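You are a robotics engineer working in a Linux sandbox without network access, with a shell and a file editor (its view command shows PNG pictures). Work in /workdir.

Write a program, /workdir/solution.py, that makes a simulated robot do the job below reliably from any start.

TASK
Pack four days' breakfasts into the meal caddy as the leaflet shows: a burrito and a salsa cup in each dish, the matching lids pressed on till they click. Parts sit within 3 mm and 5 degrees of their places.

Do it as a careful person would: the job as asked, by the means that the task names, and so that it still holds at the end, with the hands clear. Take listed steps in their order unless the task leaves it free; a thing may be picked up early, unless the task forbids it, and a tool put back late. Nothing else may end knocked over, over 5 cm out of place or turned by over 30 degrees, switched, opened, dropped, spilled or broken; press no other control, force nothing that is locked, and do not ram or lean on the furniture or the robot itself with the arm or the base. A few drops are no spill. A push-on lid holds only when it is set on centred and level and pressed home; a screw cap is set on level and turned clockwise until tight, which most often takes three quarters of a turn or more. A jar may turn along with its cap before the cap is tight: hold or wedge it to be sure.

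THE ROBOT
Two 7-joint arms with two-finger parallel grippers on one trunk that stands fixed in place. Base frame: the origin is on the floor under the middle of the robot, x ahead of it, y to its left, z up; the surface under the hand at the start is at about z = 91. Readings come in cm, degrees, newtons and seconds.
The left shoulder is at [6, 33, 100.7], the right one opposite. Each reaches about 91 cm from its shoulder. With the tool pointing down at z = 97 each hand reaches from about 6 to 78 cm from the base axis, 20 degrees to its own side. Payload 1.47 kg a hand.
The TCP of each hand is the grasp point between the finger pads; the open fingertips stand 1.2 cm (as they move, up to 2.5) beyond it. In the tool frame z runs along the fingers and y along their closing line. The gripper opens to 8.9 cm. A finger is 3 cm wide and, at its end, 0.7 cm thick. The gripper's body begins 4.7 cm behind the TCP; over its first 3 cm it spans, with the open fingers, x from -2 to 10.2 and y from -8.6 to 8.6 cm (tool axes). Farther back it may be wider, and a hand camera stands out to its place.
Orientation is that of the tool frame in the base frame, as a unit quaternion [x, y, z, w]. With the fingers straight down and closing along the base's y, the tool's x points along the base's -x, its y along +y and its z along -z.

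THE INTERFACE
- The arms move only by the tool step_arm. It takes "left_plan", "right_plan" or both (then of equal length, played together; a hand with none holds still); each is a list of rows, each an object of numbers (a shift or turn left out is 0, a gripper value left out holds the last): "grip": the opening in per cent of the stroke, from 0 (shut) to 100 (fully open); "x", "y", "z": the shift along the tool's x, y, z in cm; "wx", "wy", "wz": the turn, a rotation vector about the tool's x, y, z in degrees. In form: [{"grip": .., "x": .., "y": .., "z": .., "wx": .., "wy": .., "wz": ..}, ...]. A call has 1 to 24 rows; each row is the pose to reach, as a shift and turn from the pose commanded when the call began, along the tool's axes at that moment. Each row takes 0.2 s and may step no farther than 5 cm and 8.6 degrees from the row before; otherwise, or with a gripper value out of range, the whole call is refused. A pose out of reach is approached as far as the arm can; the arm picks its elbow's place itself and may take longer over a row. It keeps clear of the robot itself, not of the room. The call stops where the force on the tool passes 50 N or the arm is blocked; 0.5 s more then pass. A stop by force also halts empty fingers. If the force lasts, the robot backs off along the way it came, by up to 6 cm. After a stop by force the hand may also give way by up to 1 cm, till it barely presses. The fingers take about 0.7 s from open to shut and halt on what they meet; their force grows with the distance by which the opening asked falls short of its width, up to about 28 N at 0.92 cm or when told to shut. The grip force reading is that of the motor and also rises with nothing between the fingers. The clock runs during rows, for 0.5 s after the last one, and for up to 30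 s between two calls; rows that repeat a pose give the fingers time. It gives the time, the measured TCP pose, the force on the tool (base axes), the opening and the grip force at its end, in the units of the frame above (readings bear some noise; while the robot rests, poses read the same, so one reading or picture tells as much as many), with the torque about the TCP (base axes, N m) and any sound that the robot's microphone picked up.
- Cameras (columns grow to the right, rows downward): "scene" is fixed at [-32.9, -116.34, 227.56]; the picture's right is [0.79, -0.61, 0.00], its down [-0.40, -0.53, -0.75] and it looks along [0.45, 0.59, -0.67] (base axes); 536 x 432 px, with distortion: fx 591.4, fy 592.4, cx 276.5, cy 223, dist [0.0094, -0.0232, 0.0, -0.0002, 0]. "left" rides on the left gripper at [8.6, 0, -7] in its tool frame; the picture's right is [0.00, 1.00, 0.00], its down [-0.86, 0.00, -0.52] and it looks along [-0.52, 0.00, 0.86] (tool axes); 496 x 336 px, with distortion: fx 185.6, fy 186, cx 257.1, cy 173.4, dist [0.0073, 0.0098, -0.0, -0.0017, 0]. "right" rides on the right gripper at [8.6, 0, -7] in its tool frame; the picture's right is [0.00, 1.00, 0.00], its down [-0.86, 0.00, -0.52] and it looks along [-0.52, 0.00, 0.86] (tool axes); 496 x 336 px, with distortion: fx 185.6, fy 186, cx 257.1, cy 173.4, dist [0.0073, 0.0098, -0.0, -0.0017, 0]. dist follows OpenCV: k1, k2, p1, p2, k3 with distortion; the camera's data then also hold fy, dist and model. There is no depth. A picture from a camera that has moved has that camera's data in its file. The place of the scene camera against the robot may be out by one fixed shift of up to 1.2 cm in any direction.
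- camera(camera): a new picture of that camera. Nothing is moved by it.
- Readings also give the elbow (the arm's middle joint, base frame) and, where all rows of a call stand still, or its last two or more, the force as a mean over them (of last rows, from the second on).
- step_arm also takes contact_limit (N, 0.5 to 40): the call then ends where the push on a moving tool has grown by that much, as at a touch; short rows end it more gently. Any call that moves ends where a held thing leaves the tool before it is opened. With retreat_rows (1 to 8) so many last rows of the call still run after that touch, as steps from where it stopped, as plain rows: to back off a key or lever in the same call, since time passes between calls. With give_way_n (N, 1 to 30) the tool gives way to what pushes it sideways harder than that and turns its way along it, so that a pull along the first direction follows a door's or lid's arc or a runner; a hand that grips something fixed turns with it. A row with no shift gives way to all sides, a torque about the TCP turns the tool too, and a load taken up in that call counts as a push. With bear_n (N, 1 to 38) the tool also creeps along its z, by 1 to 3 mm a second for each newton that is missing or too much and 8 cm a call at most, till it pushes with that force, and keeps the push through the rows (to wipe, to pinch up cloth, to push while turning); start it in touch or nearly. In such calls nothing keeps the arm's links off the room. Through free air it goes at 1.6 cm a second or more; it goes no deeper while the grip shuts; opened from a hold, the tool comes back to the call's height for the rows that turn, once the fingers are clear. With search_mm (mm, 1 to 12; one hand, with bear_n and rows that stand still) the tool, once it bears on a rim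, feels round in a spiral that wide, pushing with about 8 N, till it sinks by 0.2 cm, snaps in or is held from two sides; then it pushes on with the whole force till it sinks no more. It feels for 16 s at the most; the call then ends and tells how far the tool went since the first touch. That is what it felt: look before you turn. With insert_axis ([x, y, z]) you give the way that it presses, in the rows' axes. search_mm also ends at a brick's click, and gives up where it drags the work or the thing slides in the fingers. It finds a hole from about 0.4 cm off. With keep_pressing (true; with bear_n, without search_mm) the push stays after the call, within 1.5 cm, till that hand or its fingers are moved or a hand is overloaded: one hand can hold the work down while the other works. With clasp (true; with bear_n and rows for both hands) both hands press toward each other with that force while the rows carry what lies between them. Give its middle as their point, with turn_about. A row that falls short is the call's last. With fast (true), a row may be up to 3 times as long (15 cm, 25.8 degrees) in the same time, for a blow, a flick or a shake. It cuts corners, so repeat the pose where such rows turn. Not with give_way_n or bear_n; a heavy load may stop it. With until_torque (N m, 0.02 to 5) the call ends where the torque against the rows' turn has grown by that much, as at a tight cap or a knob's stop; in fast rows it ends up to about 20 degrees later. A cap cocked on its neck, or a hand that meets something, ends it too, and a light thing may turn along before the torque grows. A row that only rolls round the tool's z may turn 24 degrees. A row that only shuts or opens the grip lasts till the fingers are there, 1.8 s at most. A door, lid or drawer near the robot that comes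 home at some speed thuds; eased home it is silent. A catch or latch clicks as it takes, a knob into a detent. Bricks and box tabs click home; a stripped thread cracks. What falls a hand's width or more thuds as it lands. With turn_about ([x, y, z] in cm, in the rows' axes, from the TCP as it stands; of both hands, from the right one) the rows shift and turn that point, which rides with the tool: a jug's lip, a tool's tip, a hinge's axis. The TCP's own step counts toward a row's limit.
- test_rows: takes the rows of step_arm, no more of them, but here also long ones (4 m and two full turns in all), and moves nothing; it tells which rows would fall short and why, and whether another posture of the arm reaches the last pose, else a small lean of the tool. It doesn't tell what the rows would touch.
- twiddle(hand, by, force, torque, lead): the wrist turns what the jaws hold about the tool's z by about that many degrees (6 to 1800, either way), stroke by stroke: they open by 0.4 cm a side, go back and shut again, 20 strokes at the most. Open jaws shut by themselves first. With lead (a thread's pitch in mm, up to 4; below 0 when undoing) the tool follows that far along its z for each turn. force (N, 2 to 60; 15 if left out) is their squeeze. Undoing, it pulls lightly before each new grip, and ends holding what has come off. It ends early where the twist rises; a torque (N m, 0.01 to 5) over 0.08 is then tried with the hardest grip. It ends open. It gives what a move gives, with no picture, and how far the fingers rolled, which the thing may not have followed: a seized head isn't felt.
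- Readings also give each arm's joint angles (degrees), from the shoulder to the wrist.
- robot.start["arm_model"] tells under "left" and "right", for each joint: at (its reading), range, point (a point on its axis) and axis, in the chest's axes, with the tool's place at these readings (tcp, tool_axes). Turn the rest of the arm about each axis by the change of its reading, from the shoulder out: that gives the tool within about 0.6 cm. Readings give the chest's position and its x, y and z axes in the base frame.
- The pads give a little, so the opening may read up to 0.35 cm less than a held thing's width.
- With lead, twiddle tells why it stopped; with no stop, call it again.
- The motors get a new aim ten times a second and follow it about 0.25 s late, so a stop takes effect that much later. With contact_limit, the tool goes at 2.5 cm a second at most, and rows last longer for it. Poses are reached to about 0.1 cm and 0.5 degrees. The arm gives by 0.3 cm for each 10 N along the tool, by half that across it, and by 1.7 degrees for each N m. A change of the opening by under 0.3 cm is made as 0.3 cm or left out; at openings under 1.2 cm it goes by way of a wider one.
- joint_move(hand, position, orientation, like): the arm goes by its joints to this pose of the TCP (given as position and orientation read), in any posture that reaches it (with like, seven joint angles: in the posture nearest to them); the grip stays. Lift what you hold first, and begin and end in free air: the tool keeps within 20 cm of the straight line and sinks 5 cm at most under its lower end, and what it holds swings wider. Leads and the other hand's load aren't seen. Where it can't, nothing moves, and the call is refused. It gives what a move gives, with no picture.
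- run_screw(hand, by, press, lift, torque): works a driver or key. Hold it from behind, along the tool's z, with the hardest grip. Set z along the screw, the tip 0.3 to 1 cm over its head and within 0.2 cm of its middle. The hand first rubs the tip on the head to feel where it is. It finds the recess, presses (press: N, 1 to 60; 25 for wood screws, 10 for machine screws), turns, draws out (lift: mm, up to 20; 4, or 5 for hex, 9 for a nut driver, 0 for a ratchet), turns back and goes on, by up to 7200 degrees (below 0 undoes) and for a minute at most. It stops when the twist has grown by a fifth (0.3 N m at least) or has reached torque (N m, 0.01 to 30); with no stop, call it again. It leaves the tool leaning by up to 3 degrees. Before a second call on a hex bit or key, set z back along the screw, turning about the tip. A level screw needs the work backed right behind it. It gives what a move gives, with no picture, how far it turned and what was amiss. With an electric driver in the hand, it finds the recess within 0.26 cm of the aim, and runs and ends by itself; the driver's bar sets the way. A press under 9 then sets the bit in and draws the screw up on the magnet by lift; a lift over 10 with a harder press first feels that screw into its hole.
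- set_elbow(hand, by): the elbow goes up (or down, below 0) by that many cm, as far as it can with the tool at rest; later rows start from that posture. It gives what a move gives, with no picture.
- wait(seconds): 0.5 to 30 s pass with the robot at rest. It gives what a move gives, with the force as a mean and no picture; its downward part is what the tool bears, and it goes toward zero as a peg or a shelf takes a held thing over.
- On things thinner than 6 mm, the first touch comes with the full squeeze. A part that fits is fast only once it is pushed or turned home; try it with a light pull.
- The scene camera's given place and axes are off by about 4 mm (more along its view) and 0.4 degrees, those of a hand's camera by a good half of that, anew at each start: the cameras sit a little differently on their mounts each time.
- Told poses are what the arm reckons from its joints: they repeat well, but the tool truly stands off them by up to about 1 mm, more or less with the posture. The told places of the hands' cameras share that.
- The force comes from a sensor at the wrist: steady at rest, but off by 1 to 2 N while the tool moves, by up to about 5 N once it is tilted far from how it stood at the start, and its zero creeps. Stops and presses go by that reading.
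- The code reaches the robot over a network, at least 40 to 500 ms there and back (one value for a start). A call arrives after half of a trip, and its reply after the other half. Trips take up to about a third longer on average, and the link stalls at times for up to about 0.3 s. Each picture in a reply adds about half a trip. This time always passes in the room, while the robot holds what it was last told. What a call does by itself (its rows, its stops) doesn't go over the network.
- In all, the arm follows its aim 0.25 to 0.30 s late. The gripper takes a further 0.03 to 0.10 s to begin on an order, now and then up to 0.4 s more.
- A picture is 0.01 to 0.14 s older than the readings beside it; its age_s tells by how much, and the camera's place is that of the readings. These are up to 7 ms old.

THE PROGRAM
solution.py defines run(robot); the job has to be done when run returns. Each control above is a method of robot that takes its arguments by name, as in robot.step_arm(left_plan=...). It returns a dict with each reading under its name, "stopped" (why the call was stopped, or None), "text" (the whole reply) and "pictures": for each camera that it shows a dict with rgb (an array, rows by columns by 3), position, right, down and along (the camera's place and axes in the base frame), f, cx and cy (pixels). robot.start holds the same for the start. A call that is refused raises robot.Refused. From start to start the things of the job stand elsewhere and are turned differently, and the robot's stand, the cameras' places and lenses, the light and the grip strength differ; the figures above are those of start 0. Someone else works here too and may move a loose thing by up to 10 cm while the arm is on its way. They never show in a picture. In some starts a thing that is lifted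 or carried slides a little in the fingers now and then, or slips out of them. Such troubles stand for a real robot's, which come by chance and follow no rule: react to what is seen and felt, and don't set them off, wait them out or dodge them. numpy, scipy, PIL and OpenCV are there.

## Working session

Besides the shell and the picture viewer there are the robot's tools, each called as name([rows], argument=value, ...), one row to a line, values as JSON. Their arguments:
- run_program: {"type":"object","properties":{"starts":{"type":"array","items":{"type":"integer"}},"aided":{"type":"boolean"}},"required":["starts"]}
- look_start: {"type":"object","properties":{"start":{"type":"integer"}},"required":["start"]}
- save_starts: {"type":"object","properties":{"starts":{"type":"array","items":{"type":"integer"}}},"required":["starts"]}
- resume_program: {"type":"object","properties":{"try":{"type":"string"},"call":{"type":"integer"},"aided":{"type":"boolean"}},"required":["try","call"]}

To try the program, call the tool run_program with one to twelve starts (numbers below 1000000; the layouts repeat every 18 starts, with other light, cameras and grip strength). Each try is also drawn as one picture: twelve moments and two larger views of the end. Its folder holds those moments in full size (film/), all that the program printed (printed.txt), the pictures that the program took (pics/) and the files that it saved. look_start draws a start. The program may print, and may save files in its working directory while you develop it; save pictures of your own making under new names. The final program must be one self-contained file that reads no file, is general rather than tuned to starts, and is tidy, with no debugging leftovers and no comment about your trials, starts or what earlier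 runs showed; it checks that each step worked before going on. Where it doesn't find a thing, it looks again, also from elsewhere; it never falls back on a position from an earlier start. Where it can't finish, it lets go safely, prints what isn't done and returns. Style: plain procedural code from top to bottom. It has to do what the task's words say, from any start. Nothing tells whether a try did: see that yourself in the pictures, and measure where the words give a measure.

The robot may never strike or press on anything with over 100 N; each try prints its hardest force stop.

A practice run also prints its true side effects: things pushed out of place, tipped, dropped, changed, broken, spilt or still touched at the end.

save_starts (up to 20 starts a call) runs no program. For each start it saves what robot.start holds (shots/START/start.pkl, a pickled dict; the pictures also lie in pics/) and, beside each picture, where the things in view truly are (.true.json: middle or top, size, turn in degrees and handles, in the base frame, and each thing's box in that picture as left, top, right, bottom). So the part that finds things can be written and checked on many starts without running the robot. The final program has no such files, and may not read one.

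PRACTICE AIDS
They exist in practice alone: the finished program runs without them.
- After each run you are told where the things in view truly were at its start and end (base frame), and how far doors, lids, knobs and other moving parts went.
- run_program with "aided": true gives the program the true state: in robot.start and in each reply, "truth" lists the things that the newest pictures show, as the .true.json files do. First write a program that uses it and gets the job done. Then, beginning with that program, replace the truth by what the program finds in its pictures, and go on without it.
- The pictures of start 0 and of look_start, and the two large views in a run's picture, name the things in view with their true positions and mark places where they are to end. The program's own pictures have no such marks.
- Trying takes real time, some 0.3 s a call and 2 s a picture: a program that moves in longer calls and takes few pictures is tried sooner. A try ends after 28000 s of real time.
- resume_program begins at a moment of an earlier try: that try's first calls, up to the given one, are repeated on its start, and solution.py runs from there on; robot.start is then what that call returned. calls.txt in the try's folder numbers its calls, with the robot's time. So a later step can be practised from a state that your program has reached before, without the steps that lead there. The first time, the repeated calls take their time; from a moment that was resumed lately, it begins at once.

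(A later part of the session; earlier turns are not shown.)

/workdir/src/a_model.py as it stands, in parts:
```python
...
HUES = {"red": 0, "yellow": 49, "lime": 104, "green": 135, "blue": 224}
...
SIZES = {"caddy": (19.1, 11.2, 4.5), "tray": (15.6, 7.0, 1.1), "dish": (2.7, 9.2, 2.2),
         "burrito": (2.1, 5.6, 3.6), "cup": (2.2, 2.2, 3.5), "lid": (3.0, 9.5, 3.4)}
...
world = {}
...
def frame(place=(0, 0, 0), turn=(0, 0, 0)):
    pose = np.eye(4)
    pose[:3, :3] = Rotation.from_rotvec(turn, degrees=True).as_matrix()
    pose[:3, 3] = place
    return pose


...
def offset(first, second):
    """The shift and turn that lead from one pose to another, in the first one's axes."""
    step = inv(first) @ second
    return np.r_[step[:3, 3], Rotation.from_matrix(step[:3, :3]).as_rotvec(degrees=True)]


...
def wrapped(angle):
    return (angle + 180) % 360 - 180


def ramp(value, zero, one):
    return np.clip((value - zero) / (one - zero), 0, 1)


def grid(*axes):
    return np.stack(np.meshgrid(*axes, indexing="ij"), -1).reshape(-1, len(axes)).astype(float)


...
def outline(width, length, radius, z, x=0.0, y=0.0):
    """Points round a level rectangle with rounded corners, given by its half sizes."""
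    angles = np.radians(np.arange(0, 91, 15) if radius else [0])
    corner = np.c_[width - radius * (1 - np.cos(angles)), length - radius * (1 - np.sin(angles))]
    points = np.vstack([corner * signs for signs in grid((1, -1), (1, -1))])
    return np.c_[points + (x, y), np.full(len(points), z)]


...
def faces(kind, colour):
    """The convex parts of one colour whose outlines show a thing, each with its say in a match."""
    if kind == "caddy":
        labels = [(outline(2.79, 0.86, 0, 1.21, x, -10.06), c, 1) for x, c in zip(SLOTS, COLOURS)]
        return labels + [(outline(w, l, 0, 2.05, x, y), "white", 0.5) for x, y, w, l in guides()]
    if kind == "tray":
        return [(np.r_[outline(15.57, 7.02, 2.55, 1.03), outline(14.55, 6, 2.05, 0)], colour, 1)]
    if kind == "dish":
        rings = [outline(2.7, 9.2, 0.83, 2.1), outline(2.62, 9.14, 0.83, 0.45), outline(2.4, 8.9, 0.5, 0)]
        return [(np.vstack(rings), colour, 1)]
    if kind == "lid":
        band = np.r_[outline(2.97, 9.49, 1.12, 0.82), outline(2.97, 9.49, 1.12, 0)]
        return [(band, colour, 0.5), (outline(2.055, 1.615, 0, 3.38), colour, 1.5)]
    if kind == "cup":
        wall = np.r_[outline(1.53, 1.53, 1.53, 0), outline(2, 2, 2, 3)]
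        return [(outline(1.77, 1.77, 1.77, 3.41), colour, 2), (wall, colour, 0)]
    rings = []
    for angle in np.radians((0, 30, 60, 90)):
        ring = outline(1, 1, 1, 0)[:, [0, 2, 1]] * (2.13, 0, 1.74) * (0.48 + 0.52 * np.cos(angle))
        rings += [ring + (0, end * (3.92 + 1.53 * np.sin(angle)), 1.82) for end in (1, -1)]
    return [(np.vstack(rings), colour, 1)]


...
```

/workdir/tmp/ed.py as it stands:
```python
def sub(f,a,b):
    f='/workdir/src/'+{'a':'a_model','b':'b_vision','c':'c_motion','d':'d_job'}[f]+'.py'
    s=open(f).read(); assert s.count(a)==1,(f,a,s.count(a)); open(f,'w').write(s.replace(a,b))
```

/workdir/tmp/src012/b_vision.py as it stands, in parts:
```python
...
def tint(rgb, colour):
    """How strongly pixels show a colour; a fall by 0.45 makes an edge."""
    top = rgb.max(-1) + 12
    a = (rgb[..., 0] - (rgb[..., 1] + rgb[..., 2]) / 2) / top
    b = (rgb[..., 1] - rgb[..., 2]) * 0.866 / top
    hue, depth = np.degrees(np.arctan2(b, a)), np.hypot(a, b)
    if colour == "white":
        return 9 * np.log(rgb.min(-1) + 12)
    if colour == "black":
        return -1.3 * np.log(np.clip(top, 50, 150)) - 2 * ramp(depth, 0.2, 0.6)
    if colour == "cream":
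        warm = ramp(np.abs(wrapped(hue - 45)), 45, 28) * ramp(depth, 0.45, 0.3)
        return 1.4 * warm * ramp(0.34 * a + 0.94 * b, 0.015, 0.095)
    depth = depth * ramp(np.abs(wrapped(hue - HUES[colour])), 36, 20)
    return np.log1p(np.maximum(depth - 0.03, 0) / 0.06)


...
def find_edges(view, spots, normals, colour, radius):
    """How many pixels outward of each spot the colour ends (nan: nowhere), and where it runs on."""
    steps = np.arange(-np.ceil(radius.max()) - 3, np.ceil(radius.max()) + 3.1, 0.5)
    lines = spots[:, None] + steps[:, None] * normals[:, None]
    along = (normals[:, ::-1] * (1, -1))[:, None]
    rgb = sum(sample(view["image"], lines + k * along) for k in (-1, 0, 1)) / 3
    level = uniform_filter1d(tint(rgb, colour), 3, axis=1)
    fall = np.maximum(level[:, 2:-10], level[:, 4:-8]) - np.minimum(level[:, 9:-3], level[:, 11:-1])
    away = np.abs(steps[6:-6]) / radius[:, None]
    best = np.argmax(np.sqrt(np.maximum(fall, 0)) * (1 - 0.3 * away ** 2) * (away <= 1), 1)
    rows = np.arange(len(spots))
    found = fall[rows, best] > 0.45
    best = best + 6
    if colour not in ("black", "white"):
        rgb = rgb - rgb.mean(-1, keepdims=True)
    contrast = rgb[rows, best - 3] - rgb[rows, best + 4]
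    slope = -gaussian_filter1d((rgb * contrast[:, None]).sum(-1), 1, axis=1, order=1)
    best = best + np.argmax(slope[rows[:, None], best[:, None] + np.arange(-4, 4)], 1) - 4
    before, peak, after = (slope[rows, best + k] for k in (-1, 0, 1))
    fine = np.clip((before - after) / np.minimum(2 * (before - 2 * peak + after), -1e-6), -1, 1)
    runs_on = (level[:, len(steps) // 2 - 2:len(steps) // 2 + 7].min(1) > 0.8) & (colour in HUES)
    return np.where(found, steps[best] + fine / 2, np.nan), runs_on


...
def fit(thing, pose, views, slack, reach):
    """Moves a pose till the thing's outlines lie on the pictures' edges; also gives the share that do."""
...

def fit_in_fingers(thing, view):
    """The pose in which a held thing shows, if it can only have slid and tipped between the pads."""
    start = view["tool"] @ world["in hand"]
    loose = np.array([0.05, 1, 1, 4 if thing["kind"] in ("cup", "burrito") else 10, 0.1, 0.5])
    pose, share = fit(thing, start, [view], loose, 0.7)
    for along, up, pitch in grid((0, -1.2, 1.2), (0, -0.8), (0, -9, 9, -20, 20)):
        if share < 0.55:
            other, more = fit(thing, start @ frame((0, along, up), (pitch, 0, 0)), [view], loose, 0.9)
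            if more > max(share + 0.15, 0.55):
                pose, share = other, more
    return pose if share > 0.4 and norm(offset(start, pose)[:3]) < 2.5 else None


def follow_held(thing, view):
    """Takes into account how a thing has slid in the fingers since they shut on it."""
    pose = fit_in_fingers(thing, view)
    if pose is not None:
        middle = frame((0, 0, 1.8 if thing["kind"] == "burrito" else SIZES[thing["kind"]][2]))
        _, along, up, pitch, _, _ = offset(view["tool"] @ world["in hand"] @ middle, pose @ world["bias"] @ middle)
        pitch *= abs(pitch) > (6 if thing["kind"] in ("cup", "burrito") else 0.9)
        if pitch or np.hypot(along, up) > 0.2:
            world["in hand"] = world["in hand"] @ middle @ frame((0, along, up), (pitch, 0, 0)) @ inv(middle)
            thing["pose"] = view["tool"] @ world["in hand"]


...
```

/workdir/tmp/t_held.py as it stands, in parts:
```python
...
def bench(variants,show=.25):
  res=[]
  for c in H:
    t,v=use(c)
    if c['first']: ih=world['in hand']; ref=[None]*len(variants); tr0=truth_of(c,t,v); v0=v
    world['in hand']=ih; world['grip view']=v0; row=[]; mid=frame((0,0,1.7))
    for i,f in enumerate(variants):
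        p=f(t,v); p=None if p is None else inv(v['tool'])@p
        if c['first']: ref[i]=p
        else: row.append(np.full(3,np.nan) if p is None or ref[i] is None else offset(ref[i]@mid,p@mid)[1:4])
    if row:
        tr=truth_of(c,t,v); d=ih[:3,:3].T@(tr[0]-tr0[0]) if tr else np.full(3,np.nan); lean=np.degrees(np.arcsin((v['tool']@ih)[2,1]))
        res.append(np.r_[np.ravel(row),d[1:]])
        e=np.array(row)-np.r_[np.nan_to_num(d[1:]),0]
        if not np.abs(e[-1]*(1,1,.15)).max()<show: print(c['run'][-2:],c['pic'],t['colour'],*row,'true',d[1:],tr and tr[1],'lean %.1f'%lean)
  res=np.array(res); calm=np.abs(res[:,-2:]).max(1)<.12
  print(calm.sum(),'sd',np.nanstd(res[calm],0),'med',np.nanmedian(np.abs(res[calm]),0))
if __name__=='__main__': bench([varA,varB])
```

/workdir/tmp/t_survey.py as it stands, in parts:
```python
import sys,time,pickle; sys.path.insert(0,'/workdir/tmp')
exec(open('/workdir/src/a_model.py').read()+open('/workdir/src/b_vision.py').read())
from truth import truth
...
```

```bash
cd /workdir && python3 - <<'E'
exec(open('/workdir/tmp/ed.py').read())
sub('a','(outline(2.055, 1.615, 0, 3.38), colour, 1.5)','(outline(2.12, 1.615, 0, 3.38), "pure " + colour, 1.5)')
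sub('b','''    depth = depth * ramp(np.abs(wrapped(hue - HUES[colour])), 36, 20)
    return np.log1p(np.maximum(depth - 0.03, 0) / 0.06)
''','''    depth = np.maximum(depth * ramp(np.abs(wrapped(hue - HUES[colour.split()[-1]])), 36, 20) - 0.03, 0)
    return np.log1p(depth / 0.06) if colour in HUES else 8 * depth
''')
sub('b','''& (colour in HUES)
    return np.where''','''& (colour.split()[-1] in HUES)
    return np.where''')
s=open('/workdir/src/b_vision.py').read()
a=s.index('def fit_in_fingers'); b=s.index('def follow_held')
s=s[:a]+'''def fit_in_fingers(thing, view):
    """The pose in which a held thing shows, if it can only have slid and tipped between the pads.

    A lid may or may not give in the grip; of the poses that fit, the least moved one is taken."""
    start = view["tool"] @ world["in hand"] @ inv(world["bias"])
    top = frame((0, 0, SIZES[thing["kind"]][2]))
    loose = np.array([0.05, 1, 1, 10 if thing["kind"] == "dish" else 4, 0.1, 0.5])
    guesses = [(0.19, 0, 0, 0), (0.7, 0, 0, 0)] + list(grid([0.9], (0, -1.2, 1.2), (0, -0.8), (0, -9, 9, -20, 20)))
    unsqueezed, best, best_score = thing["faces"], None, 0.35
    for count, (reach, along, up, pitch) in enumerate(guesses):
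        for squeeze in (0.97, 1) if thing["kind"] == "lid" else (1,):
            thing["faces"] = [(points * (squeeze, 1, 1), colour, say) for points, colour, say in unsqueezed]
            pose, share = fit(thing, start @ frame((0, along, up), (pitch, 0, 0)), [view], loose, reach)
            moved = np.abs(offset(start @ top, pose @ top)[1:4]) @ (0.5, 0.1, 0.01)
            score = share - min(moved, 0.2) - 0.1 * (count > 1)
            if score > best_score and norm(offset(start, pose)[:3]) < 2.5:
                best, best_score = pose, score
        if count and best_score > 0.5:
            break
    thing["faces"] = unsqueezed
    return best


'''+s[b:]
open('/workdir/src/b_vision.py','w').write(s)
E
./build.sh dev; sed -i "s/world\['in hand'\]=ih;/world['in hand']=ih; world['bias']=np.eye(4) if c['first'] or ref[0] is None else inv(ref[0])@ih;/; s/bench(\[varA,varB\])/bench([varA],.17)/" tmp/t_held.py; python3 tmp/t_held.py;  grep "gap 4.13\|gap 4.07" runs/012*/out.txt | awk '$7>6.3 && $4=="4.07" || $7>8' | cut -c10-
```

```text
20 100 yellow [-0.08  0.01 -1.66] true [-0.07  0.05] 1 lean 0.4
29 68 blue [-0.   -0.57 -0.06] true [nan nan] None lean 0.1
29 82 yellow [-0.1  -0.89 -1.99] true [ 0.   -0.92] 2 lean -0.4
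37 96 yellow [-0.1  -0.06 -1.34] true [-0.08 -0.05] 0 lean 0.0
37 105 yellow [-0.08 -0.06 -1.15] true [-0.1   0.02] 0 lean 0.1
37 122 red [0.02 0.02 1.37] true [0.   0.05] 3 lean -4.2
37 123 red [ 0.04 -0.02  5.58] true [0.07 0.02] 0 lean -6.2
37 124 red [ 0.05 -0.01  5.63] true [0.03 0.03] 4 lean -10.0
37 125 red [ 0.05 -0.01  5.85] true [0.11 0.02] 4 lean -10.3
37 126 red [ 0.05 -0.    5.91] true [ 0.09 -0.01] 4 lean -10.5
37 127 red [ 0.05 -0.02  6.  ] true [ 0.16 -0.01] 4 lean -10.6
39 76 blue [-0.   -0.57 -0.1 ] true [nan nan] None lean -0.1
41 80 red [0.03 0.06 1.44] true [0.02 0.  ] 3 lean -3.7
41 81 red [0.03 0.06 1.66] true [ 0.01 -0.01] 3 lean -4.1
41 82 red [0.03 0.06 1.51] true [ 0.08 -0.02] 3 lean -3.9
44 80 green [ 0.01 -0.04 -0.35] true [0.2  0.05] 0 lean -0.1
45 80 yellow [-0.08  0.03 -2.14] true [-0.14 -0.04] 0 lean 0.1
45 82 yellow [-0.1   0.03 -2.46] true [-0.14  0.02] 0 lean 0.2
45 84 yellow [-0.09  0.02 -2.3 ] true [-0.11 -0.01] 0 lean -0.0
46 68 green [-0.09 -0.01 -1.52] true [-0.18  0.02] 1 lean -0.0
46 69 green [-0.08 -0.01 -1.65] true [-0.14  0.04] 0 lean 1.3
46 70 green [-0.11 -0.44 -1.79] true [-0.13 -0.34] 0 lean 1.6
46 71 green [-0.11 -0.43 -1.85] true [-0.23 -0.37] 0 lean 1.5
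46 72 green [-0.11 -0.44 -1.77] true [-0.24 -0.38] 0 lean 1.3
46 73 green [-0.11 -0.44 -1.79] true [-0.2  -0.32] 0 lean 1.4
50 74 blue [-0.03 -0.11  2.88] true [nan nan] None lean -1.7
50 88 yellow [ 0.01 -0.02 -0.6 ] true [ 0.2 -0. ] 0 lean 0.0
51 69 blue [0.03 0.03 1.24] true [nan nan] None lean -2.6
51 70 blue [0.03 0.04 1.83] true [nan nan] None lean -2.3
51 71 blue [0.24 0.3  9.49] true [nan nan] None lean -3.6
51 72 blue [0.2  0.28 9.56] true [nan nan] None lean -8.3
51 73 blue [0.21 0.28 9.38] true [nan nan] None lean -8.5
51 74 blue [0.22 0.29 9.39] true [nan nan] None lean -8.5
51 75 blue [0.21 0.29 9.39] true [nan nan] None lean -8.5
51 86 yellow [-0.24  0.28  6.98] true [-0.02  0.09] 5 lean -3.7
51 87 yellow [-0.25  0.3   7.05] true [0.06 0.17] 0 lean -9.0
86 sd [0.04 0.04 1.51 0.05 0.04] med [0.01 0.01 0.18 0.04 0.03]
start37/out.txt: 179.3   gap 4.07 -> 4.24 7.5 N
start37/out.txt: 201.3   gap 4.07 -> 4.24 7.0 N
start37/out.txt: 224.1   gap 4.07 -> 4.24 7.7 N
start37/out.txt: 245.7   gap 4.07 -> 4.24 7.5 N
start44/out.txt: 135.1   gap 4.07 -> 4.25 8.1 N
start44/out.txt: 155.6   gap 4.07 -> 4.25 8.4 N
start44/out.txt: 177.6   gap 4.07 -> 4.25 7.8 N
start44/out.txt: 199.9   gap 4.07 -> 4.25 8.2 N
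start48/out.txt: 138.1   gap 4.07 -> 4.25 8.2 N
start48/out.txt: 159.8   gap 4.07 -> 4.25 7.9 N
start48/out.txt: 183.8   gap 4.07 -> 4.25 8.8 N
start48/out.txt: 205.4   gap 4.07 -> 4.25 8.5 N
start48/out.txt: 282.1   gap 4.13 -> 4.32 10.7 N
start49/out.txt: 156.4   gap 4.07 -> 4.23 7.6 N
start49/out.txt: 179.6   gap 4.07 -> 4.23 8.3 N
start49/out.txt: 205.8   gap 4.07 -> 4.23 8.3 N
start49/out.txt: 235.7   gap 4.07 -> 4.23 8.1 N
```

```bash
cd /workdir && tmp/lg 012_start46 398 470 "pic\|held\|gap [5-8]\|cup\|burr" | cut -c1-110 | head -24; for r in runs/010* runs/012*; do awk -v r=$r '/gap 4.90/{d+=$6;nd++} /gap 4.07/{b+=$6;nb++} /gap 4.13/{c+=$6;nc++} /gap 4.95/{l+=$6;nl++} /gap [56]\./{o+=$5-$3;no++} END{printf "%s dish %.1f bur %.1f cup %.1f lid %.1f off %.3f\n",substr(r,15),d/nd,b/nb,c/nc,l/nl,o/no}' $r/out.txt; done
```

```text
 398.4 follow caddy [.13 .01 .24] .83 e [.1 .16 .05] dyaw -.1 tilt 0
 398.4 follow WED dish [.21 .14 -.1 ] .74 e [.02 .29 0 ] dyaw .3 tilt 0
 402.2 follow WED lid [.12 .04 -1.57] .94 e [-.08 .09 0 ] dyaw -.2 tilt 0
 406.7 gap 4.95 -> 5.28 6.1 N
 406.7 fingers [.02 .02 .01 -.27 -.05] .95
 412.0 fingers [-.03 -.01 0 .34 .02] .62
 412.0 follow caddy [-.07 .08 -.05] .61 e [.03 .24 .05] dyaw -.1 tilt 0
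 412.0 follow WED dish [. 0 .] .00 e [.02 .29 0 ] dyaw .3 tilt 0
 418.1 lower .34 touch [-.05 -.03 -.34 -.02 -.06 -.18]
 420.3 fingers [0 -.14 -.01 -1.59 .07] .58
 420.3 follow WED dish [. 0 .] .00 e [.02 .29 0 ] dyaw .3 tilt 0
 426.2 lower .48 touch [-.02 .04 -.48 -.05 0 .29]
 428.3 fingers [0 . .01 -.07 .07] .61
 428.3 follow WED dish [. 0 .] .00 e [.02 .29 0 ] dyaw .3 tilt 0
 433.6 lower .89 touch [-.01 .04 -.89 -.05 .01 .28]
 435.5 fingers [0 -.02 -.42 -.22 .02] .95
 435.5 follow WED dish [. 0 .] .00 e [.02 .29 0 ] dyaw .3 tilt 0
 441.1 lower .46 touch [0 .01 -.46 .11 -.16 .13]
 443.3 fingers [0 -.01 0 -.24 .03] .92
 443.3 follow WED dish [. 0 .] .00 e [.02 .29 0 ] dyaw .3 tilt 0
 448.9 lower .46 touch [.04 .01 -.46 .03 -.07 -.35]
 451.2 fingers [0 -.01 0 -.22 .01] .94
 451.2 follow WED dish [. 0 .] .00 e [.02 .29 0 ] dyaw .3 tilt 0
 456.6 lower .5 touch [.03 .04 -.5 .02 .26 -.34]
0 dish 12.2 bur 3.4 cup 4.0 lid 7.4 off 0.015
20 dish 13.8 bur 3.5 cup 5.1 lid 10.1 off 0.015
22 dish 16.4 bur 7.3 cup 5.8 lid 11.5 off 0.001
29 dish 17.8 bur 5.8 cup 6.6 lid 9.1 off 0.018
37 dish 15.3 bur 7.4 cup 6.0 lid 8.8 off 0.013
39 dish 12.1 bur 3.6 cup 4.5 lid 6.3 off 0.028
41 dish 12.4 bur 3.4 cup 5.1 lid 7.4 off 0.014
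42 dish 14.4 bur 3.7 cup 4.2 lid 7.9 off 0.011
43 dish 12.5 bur 3.4 cup 5.2 lid 7.4 off 0.022
44 dish 16.3 bur 8.1 cup 5.7 lid 9.3 off 0.011
45 dish 12.6 bur 3.4 cup 5.7 lid 7.3 off 0.013
46 dish 12.5 bur 3.6 cup 3.3 lid 7.9 off 0.019
48 dish 16.4 bur 8.4 cup 7.2 lid 10.0 off 0.009
49 dish 16.4 bur 8.1 cup 5.6 lid 9.5 off 0.009
50 dish 13.8 bur 3.6 cup 5.0 lid 7.8 off 0.010
51 dish 12.4 bur 3.5 cup 3.7 lid 7.2 off 0.014
```

```bash
cd /workdir && tmp/lg 012_start51 230 241 "gap [5-8]" | cut -c1-130; echo; tmp/lg 012_start50 337 386 "gap [5-8]\|follow ... \(cup\|burr\|dish\)\|caddy" | cut -c1-140; grep leaflet runs/012_start50/out.txt | cut -c1-30; grep -h "gap 4.13" runs/012_start{51,46}/out.txt
```

```text
 232.7 pic 44 call 160
 232.7 follow THU dish [-.01 .03 -.05] .83 e [-.01 .09 0 ] dyaw -.4 tilt 0
 232.7 follow THU burrito [-.05 0 -1.18] .88 e [-.09 -.09 0 ] dyaw .1 tilt 0
 232.7 put THU cup [.01 -.09 0 135.08] .97 e [-.04 .09 .05] dyaw .0 tilt 0
 232.7 PLAN WED cup try 1 right cost .0 take (37.87 -67.07 4.54 y132.5 t0.0) put (60.86 -11.56 6.14 y-154.6 t0.0) 
 236.1 pic 45 call 163
 236.1 follow WED cup [-.01 .06 .03] .95 e [-.04 .09 .05] dyaw .0 tilt 0
 240.2 gap 4.13 -> 4.16 .1 N
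 240.2 TROUBLE WED cup: the fingers didn't close on it

 338.8 pic 59 call 223
 338.8 put TUE cup [.06 .06 0 165.1 ] .96 e [-.08 .06 .05] dyaw .0 tilt 0
 341.0 pic 60 call 225
 341.0 PLAN THU lid try 1 right cost .2 take (63.61 -41.74 3.49 y-179.2 t0.0) put (57.27 -10.57 6.37 y175.7 t0.0) 
 343.4 pic 61 call 228
 346.0 pic 62 call 230
 346.0 follow THU lid [-.05 -.02 -.02] .94 e [-.11 .01 0 ] dyaw -.2 tilt 0
 348.8 TROUBLE THU lid: the fingers met something on the way down
 352.8 pic 63 call 235
 352.8 find THU lid True (67.81 -39.56 .00 y-91.5 t0.0) .00 .95 s0.36 e [-.09 .04 0 ] dyaw -.5 tilt 0
 352.8 PLAN THU lid try 2 right cost 46.1 take (67.80 -40.11 3.86 y178.5 t13.0) put (43.45 -35.18 3.86 y180.0 t13.0) RELAY
 356.5 pic 64 call 238
 356.5 follow THU lid [0 0 .12] .97 
 359.7 TROUBLE THU lid: the fingers met something on the way down
 364.5 pic 65 call 243
 364.5 find THU lid True (67.85 -39.64 .00 y-91.5 t0.0) .95 s1.16 
 364.5 PLAN THU lid try 3 right cost 42.0 take (70.11 -39.70 3.71 y178.5 t10.0) put (59.56 -10.30 6.59 y174.9 t10.0) 
 368.6 pic 66 call 246
 371.7 pic 67 call 248
 371.7 follow THU lid [-.03 -.04 .15] .94 
 374.8 TROUBLE THU lid: the fingers met something on the way down
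 379.8 pic 68 call 253
 379.8 find THU lid True (67.85 -39.64 .00 y-91.5 t0.0) .95 s1.98 
 379.8 PLAN THU lid try 4 right cost 20.7 take (70.35 -39.70 3.49 y178.5 t0.0) put (59.81 -10.33 6.37 y174.9 t0.0) 
 384.5 pic 69 call 256
  15.7 leaflet [72.5  2. ] [ 0
 216.4   gap 4.13 -> 4.32 4.8 N
 240.2   gap 4.13 -> 4.16 0.1 N
 251.8   gap 4.13 -> 4.36 4.0 N
 277.7   gap 4.13 -> 4.36 4.7 N
 302.2   gap 4.13 -> 4.29 4.7 N
 263.1   gap 4.13 -> 4.33 4.3 N
 289.1   gap 4.13 -> 4.33 3.3 N
 314.6   gap 4.13 -> 4.33 3.3 N
 340.8   gap 4.13 -> 4.33 2.3 N
```

```bash
cd /workdir && wc -l src/*.py && cat build.sh && cat src/c_motion.py
```

```text
  231 src/a_model.py
  490 src/b_vision.py
  311 src/c_motion.py
  285 src/d_job.py
 1317 total
#!/bin/sh
# ./build.sh dev|clean
cat src/a_model.py src/b_vision.py src/c_motion.py src/d_job.py > tmp/clean.py
cat tmp/clean.py tmp/devtail.py > tmp/dev.py
cp tmp/$1.py solution.py
# ---------------------------------------------------------------- moving

def tool_at(place, heading, tilt):
    """The tool pointing down with its camera toward the heading, leant so that the camera rises."""
    return frame(place, (0, 0, heading)) @ frame(turn=(0, -tilt, 0)) @ frame(turn=(180, 0, 0))


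def tool_now(hand):
    """The tool's pose as last read, less the steady offset between the readings and the pictures."""
    pose, error = tool_read(hand), np.median(world["offsets"][hand][-12:], 0)
    return frame(pose[:3, 3] - error[:3], -error[3:]) @ shifted(pose, *-pose[:3, 3])


def shoulder(hand):
    return np.array([6, 33 * SIDE[hand], 100.7])


def bearing(hand, tools):
    way = tools[..., :3, 3] - shoulder(hand)
    return np.degrees(np.arctan2(way[..., 1], way[..., 0]))


def wrist_roll(hand, tools):
    """About what the last joint reads with the tool in these poses."""
    return SIDE[hand] * wrapped(yaw_of(tools) + 180 - bearing(hand, tools))


def spare_reach(hand, tools):
    """How much farther the arm could stretch."""
    axis = tools[..., :3, 2]
    way = shoulder(hand) - tools[..., :3, 3] + 24.68 * axis
    along = (way * axis).sum(-1)
    return 64.88 - np.hypot(along, norm(way - along[..., None] * axis, axis=-1) - 7.6)


def within_reach(hand, pose, spare):
    """That pose, drawn toward the shoulder till the arm has this much reach to spare."""
    while spare_reach(hand, pose) < spare:
        pose = shifted(pose, *0.01 * (shoulder(hand) - pose[:3, 3])[:2])
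    return pose


def path_through(hand, stops, step, turn=7.5):
    """Poses from the first stop through the others, with the wrist turning the way it can."""
    poses = []
    for a, b, length in zip(stops, stops[1:], np.broadcast_to(step, len(stops) - 1)):
        swing = bearing(hand, b) - bearing(hand, a) + SIDE[hand] * (wrist_roll(hand, b) - wrist_roll(hand, a))
        lean = offset(frame(turn=(0, 0, swing)) @ a, b)[3:]
        way = b[:3, 3] - a[:3, 3]
        count = int(max(norm(way) / length, np.hypot(swing, norm(lean)) / turn)) + 1
        for share in np.arange(1, count + 1) / count:
            poses.append(frame(turn=(0, 0, swing * share)) @ a @ frame(turn=lean * share))
            poses[-1][:3, 3] = a[:3, 3] + way * share
    return poses


def rows_for(hand, poses, gap=None):
    grip = {} if gap is None else {"grip": float(min(100, 100 * gap / STROKE))}
    steps = [offset(tool_now(hand), pose).tolist() for pose in poses]
    return {hand + "_plan": [dict(zip(("x", "y", "z", "wx", "wy", "wz"), step), **grip) for step in steps]}


def note(hand, reply):
    """Keeps the readings of a reply; raises RuntimeError if the move went wrong."""
    world["reading"], held, stop = reply, world["held"], reply["stopped"] or ""
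    world["clicked"] |= "snap" in str(reply.get("heard"))
    if held:
        held["pose"] = tool_now(world["hand"]) @ world["in hand"]
    if "left the tool" in stop and held:
        held["lost"], world["held"] = True, None
        raise RuntimeError("it slipped out of the fingers")
    if any("out of reach" in key for key in reply):
        raise RuntimeError("the arm fell short")
    if stop and "as much as was asked" not in stop and "left the tool" not in stop:
        raise RuntimeError(stop)


def move(hand, stops, gap=None, step=4.5, touch=None):
    """Takes the tool through the stops; False if it ends early at a touch of that many newtons."""
    poses = path_through(hand, [tool_now(hand)] + stops, step)
    guard = {"contact_limit": touch} if touch else {}
    for first in range(0, len(poses), 24):
        note(hand, world["robot"].step_arm(**rows_for(hand, poses[first:first + 24], gap), **guard))
        if world["reading"]["stopped"]:
            return False
    return True


def draw_up(hand, height):
    """Lifts the empty hand; a first call may end as soon as the fingers come off what they touched."""
    goal = within_reach(hand, raised(tool_now(hand), height), 0.3)
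    if not move(hand, [goal]):
        move(hand, [goal])


def set_gap(hand, gap):
    """Moves the fingers alone and gives the opening that they reach."""
    note(hand, world["robot"].step_arm(**{hand + "_plan": [{"grip": float(100 * gap / STROKE)}]}))
    return world["reading"][hand + "_finger_gap"]


def in_reach(hand, stops):
    poses = path_through(hand, [tool_now(hand)] + stops, 200, 75)
    return "every row is in reach" in world["robot"].test_rows(**rows_for(hand, poses[:24]))["text"]


def clearance(points, *leave_out):
    """How far each point is from the counter, the wall, the leaflet and the things."""
    x, y = world["leaflet"]
    up, back = points[..., 2] - COUNTER, points[..., 0] - x
    leaflet = np.maximum(0.5 * up - 0.866 * back - 1, np.abs(points[..., 1] - y) - 24)
    room = np.minimum(np.minimum(up, 18 - back), np.maximum(leaflet, up - 28))
    for thing in others(*leave_out):
        local = (points - thing["pose"][:3, 3]) @ thing["pose"][:3, :3]
        near = (np.abs(local) < np.add(SIZES[thing["kind"]], 3)).all(-1)
        rows = boxes(thing["kind"])
        beyond = np.abs(local[near][:, None] - rows[:, :3]) - rows[:, 3:]
        distance = norm(np.maximum(beyond, 0), axis=2) + np.minimum(beyond.max(2), 0)
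        room[near] = np.minimum(room[near], distance.min(1))
    return room


def foot_points(kind):
    w, l, h = SIZES[kind]
    return grid(np.linspace(-w, w, 3), np.linspace(-l, l, 9), (0, h))


def route(hand, start, end, gap, load=None, in_hand=None):
    """Stops from start to end that keep the hand in reach, and it and its load clear of all else."""
    points = hand_points(gap)
    if load:
        points = np.r_[points, carried(in_hand, foot_points(load["kind"]))]
    best, best_room = None, -np.inf
    detours = grid((0, 1, 2, 4, 7, 11, 16), (0, 3, 6, 10, 15, 20))
    for up, back in detours[np.argsort(detours @ (3, 1))]:
        stops = [start.copy(), end.copy()]
        for stop in stops:
            stop[0, 3] = min(stop[0, 3], max(start[0, 3], end[0, 3]) - back)
            stop[2, 3] = max(stop[2, 3], min(start[2, 3], end[2, 3]) + up)
        stops = [within_reach(hand, stop, 0.3) for stop in stops]
        poses = np.array(path_through(hand, [start] + stops + [end], 2))
        rooms = clearance(carried(poses, points), load).min(1)
        rooms = np.minimum(rooms, 1.2 + 4 * spare_reach(hand, poses))
        room = rooms.min() - np.maximum(1.2 - rooms, 0).sum() / 20
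        if room > best_room + 0.05:
            best, best_room = stops, room
        if best_room > 1.15:
            break
    return [stop for stop, own in zip(best, (start, end)) if not np.allclose(stop, own)] + [end]


def travel(hand, end, gap=None):
    opening = world["reading"][hand + "_finger_gap"] if gap is None else gap
    move(hand, route(hand, tool_now(hand), end, opening, world["held"], world["in hand"]), gap)


def straighten(hand, pose):
    """Goes to a pose in free air by the joints, into a posture with the elbow over the arm's line."""
    like = [float(-SIDE[hand] * bearing(hand, pose)), -15, 0, 110, 0, 60, float(wrist_roll(hand, pose))]
    try:
        note(hand, world["robot"].joint_move(hand=hand, position=pose[:3, 3].tolist(), like=like,
                                             orientation=Rotation.from_matrix(pose[:3, :3]).as_quat().tolist()))
    except world["robot"].Refused:
        move(hand, [pose])


def park(hand):
    rest = tool_at((44, 48 * SIDE[hand], COUNTER + 25), 0, 31)
    if norm(offset(tool_now(hand), rest)) > 2:
        travel(hand, rest)
        straighten(hand, rest)


def make_way_for(hand):
    park("left" if hand == "right" else "right")


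def snapshot(hand):
    return make_view(hand, world["robot"].camera(camera=hand)["pictures"][hand])


def look_down_on(hand, x, y, height):
    """A picture from straight above that spot, or as near to it as the arm safely gets."""
    pose = tool_at((np.clip(x - 4, 32, world["leaflet"][0] - 2), y, COUNTER + height), 0, 31)
    make_way_for(hand)
    travel(hand, within_reach(hand, pose, 4), None if world["held"] else STROKE)
    return snapshot(hand)


# ---------------------------------------------------------------- planning grips

# The width between the pads, how much less is asked for, and for each way of gripping how high
# above the foot the fingers end and how far above that they bear.
GRIPS = {"dish": (5.4, 0.5, {0.6: 1.1}), "burrito": (4.24, 0.17, {1.1: 0.7, 1.75: 0.3}),
         "cup": (4.38, 0.25, {2.15: 1.1}), "lid": (5.4, 0.45, {1.25: 1.1})}
TILTS = (-20, -10, 0, 10, 18, 25, 32, 39, 46, 53)


def grips_for(kind):
    """Tool poses in a thing's frame, as an array by turn about its axis and by style, and the
    styles: tilt along the thing, shift along it, height of the fingers' ends, and lean across it."""
    if kind not in world["grips"]:
        width, _, depths = GRIPS[kind]
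        shifts = (0, -2.5, 2.5) if kind in ("dish", "lid") else (0,)
        styles = [(tilt, shift, low, 0) for tilt in TILTS for shift in shifts for low in depths]
        if kind != "cup":
            styles += [(tilt, 0, min(depths), lean) for tilt in (0, 18, 32) for lean in (-13, 13)]
        poses = []
        for tilt, shift, low, lean in styles:
            pose, slope = tool_at((0, 0, 0), 90, tilt), np.tan(np.radians(max(abs(tilt), 0.01)))
            side = 1 if tilt >= 0 else -1
            ahead = min(depths[low] / slope, 3 * np.hypot(1, slope) - depths[low] * slope)
            corner = (0, shift - side * (ahead - depths[low] * slope) / 2, low)
            pose[:3, 3] = corner - pose[:3, :3] @ (-1.5 * side, 0, fingertip(width))
            pivot = frame((np.sign(lean) * (width / 2 - 0.8), 0, low))
            poses.append(pivot @ frame(turn=(0, lean, 0)) @ inv(pivot) @ pose)
        spins = np.array([frame(turn=(0, 0, a)) for a in range(0, 360, 15 if kind == "cup" else 180)])
        world["grips"][kind] = spins[:, None] @ np.array(poses), np.array(styles)
    return world["grips"][kind]


def opening_for(thing, tool):
    """The widest useful opening at which the fingers fit in beside the thing."""
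    for margin in (1.6, 1.2, 0.9):
        gap = GRIPS[thing["kind"]][0] + margin
        if clearance(carried(tool, hand_points(gap)), thing).min() > 0.25 * margin:
            return gap
    return GRIPS[thing["kind"]][0] + 0.6


def grip_costs(thing, pose, in_caddy=False, with_room=True):
    """How awkward each grip is with the thing in this pose, by hand, turn and style."""
    grips, styles = grips_for(thing["kind"])
    tilt, shift, low, lean = styles.T
    tools = pose @ grips
    if in_caddy and thing["kind"] == "burrito":
        tools[..., 2, 3] += 2.2 - low
    cost = (tilt / 22) ** 2 + (tilt < 0) + np.abs(shift) + 12 * (low - low.min())
    cost = cost + np.where(lean != 0, np.inf if in_caddy else 12, 0)
    if with_room:
        room = clearance(carried(tools, hand_points(GRIPS[thing["kind"]][0] + 0.6)), thing).min(-1)
        cost = cost + 12 * ramp(room, 0.35, -0.15) + 300 * ramp(room, -0.15, -2)
    costs = []
    for hand in SIDE:
        spare, roll = spare_reach(hand, raised(tools, HOVER + 1)), np.abs(wrist_roll(hand, tools))
        costs.append(cost + 4 * ramp(spare, 3.5, 0.7) + 4 * ramp(spare, 40, 48) + roll / 150
                     + 5 * ramp(roll, 148, 168) + np.where((spare < 0.7) | (spare > 48) | (roll > 168), np.inf, 0))
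    return np.array(costs)


def plans_to(thing, start, goal, in_caddy, with_room=True):
    """Ways of taking a thing from start to goal in one go, the easiest first; varied after failures."""
    grips = grips_for(thing["kind"])[0]
    taking, putting = grip_costs(thing, start, False, with_room), grip_costs(thing, goal, in_caddy, with_room)
    taking += 2 * max(thing["tries"] - 3, 0) * np.random.default_rng(thing["tries"]).random(taking.shape)
    cost = taking[:, :, None] + putting[:, None]
    if thing["kind"] != "cup":
        cost[:, (0, 1), (1, 0)] += 9 if thing["kind"] == "burrito" else np.inf
    plans = []
    for hand, take, put, style in zip(*np.unravel_index(np.argsort(cost, None)[:10], cost.shape)):
        plans.append({"cost": cost[hand, take, put, style], "hand": list(SIDE)[hand], "grip": grips[take, style],
                      "spin": grips[put, style] @ inv(grips[take, style]), "spot": None if in_caddy else goal})
    return plans


def free_spots(thing):
    """Poses on the bare counter with room round them, the nearest to the thing first."""
    yaws = [0] if thing["kind"] == "cup" else range(0, 360, 30)
    low, high = world["counter"]
    cells = grid(np.arange(low[0] + 3, high[0], 3), np.arange(low[1] + 3, high[1], 3))
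    spots = np.array([frame((x, y, COUNTER), (0, 0, yaw)) for x, y in cells for yaw in yaws])
    feet = carried(spots, foot_points(thing["kind"])[::2] * (1.5, 1.05, 0) + (0, 0, 1))
    on_counter = ((feet[..., :2] > low - 2) & (feet[..., :2] < high + 2)).all((1, 2))
    spots = spots[on_counter & (clearance(feet, thing).min(-1) > 0.9)]
    return sorted(spots, key=lambda spot: apart(spot, thing["pose"]))


def plans_by_way_of_counter(thing):
    """Plans for setting a thing down where a second grip can take it to its place."""
    def legs(spot, with_room):
        first = plans_to(thing, thing["pose"], spot, False, with_room)[0]
        second = plans_to(thing, spot, place_of(thing), True, with_room)[0]
        detour = apart(spot, thing["pose"]) + apart(spot, place_of(thing))
        return {**first, "cost": first["cost"] + second["cost"] + detour / 30 + 12}

    spots = sorted(free_spots(thing), key=lambda spot: legs(spot, False)["cost"])
    return [legs(spot, True) for spot in spots[:25]]


def goal_of(thing, plan):
    return (place_of(thing) if plan["spot"] is None else plan["spot"]) @ plan["spin"]


def choose_plan(thing):
    """The easiest plan that the arm says it can follow."""
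    plans = plans_to(thing, thing["pose"], place_of(thing), True)
    for second_round in (False, True):
        if second_round or plans[0]["cost"] > 14:
            plans = sorted(plans[:10] + plans_by_way_of_counter(thing), key=lambda plan: plan["cost"])
        for plan in (p for p in plans[:14] if p["cost"] < 100):
            hand, gap = plan["hand"], GRIPS[thing["kind"]][0]
            take, put = thing["pose"] @ plan["grip"], goal_of(thing, plan) @ plan["grip"]
            above = raised(take, HOVER)
            make_way_for(hand)
            if in_reach(hand, route(hand, tool_now(hand), above, gap) + [take]
                        + route(hand, above, raised(put, HOVER), gap, thing, inv(plan["grip"])) + [put]):
                return plan
            park(hand)
    raise RuntimeError("no grip can reach it")
```

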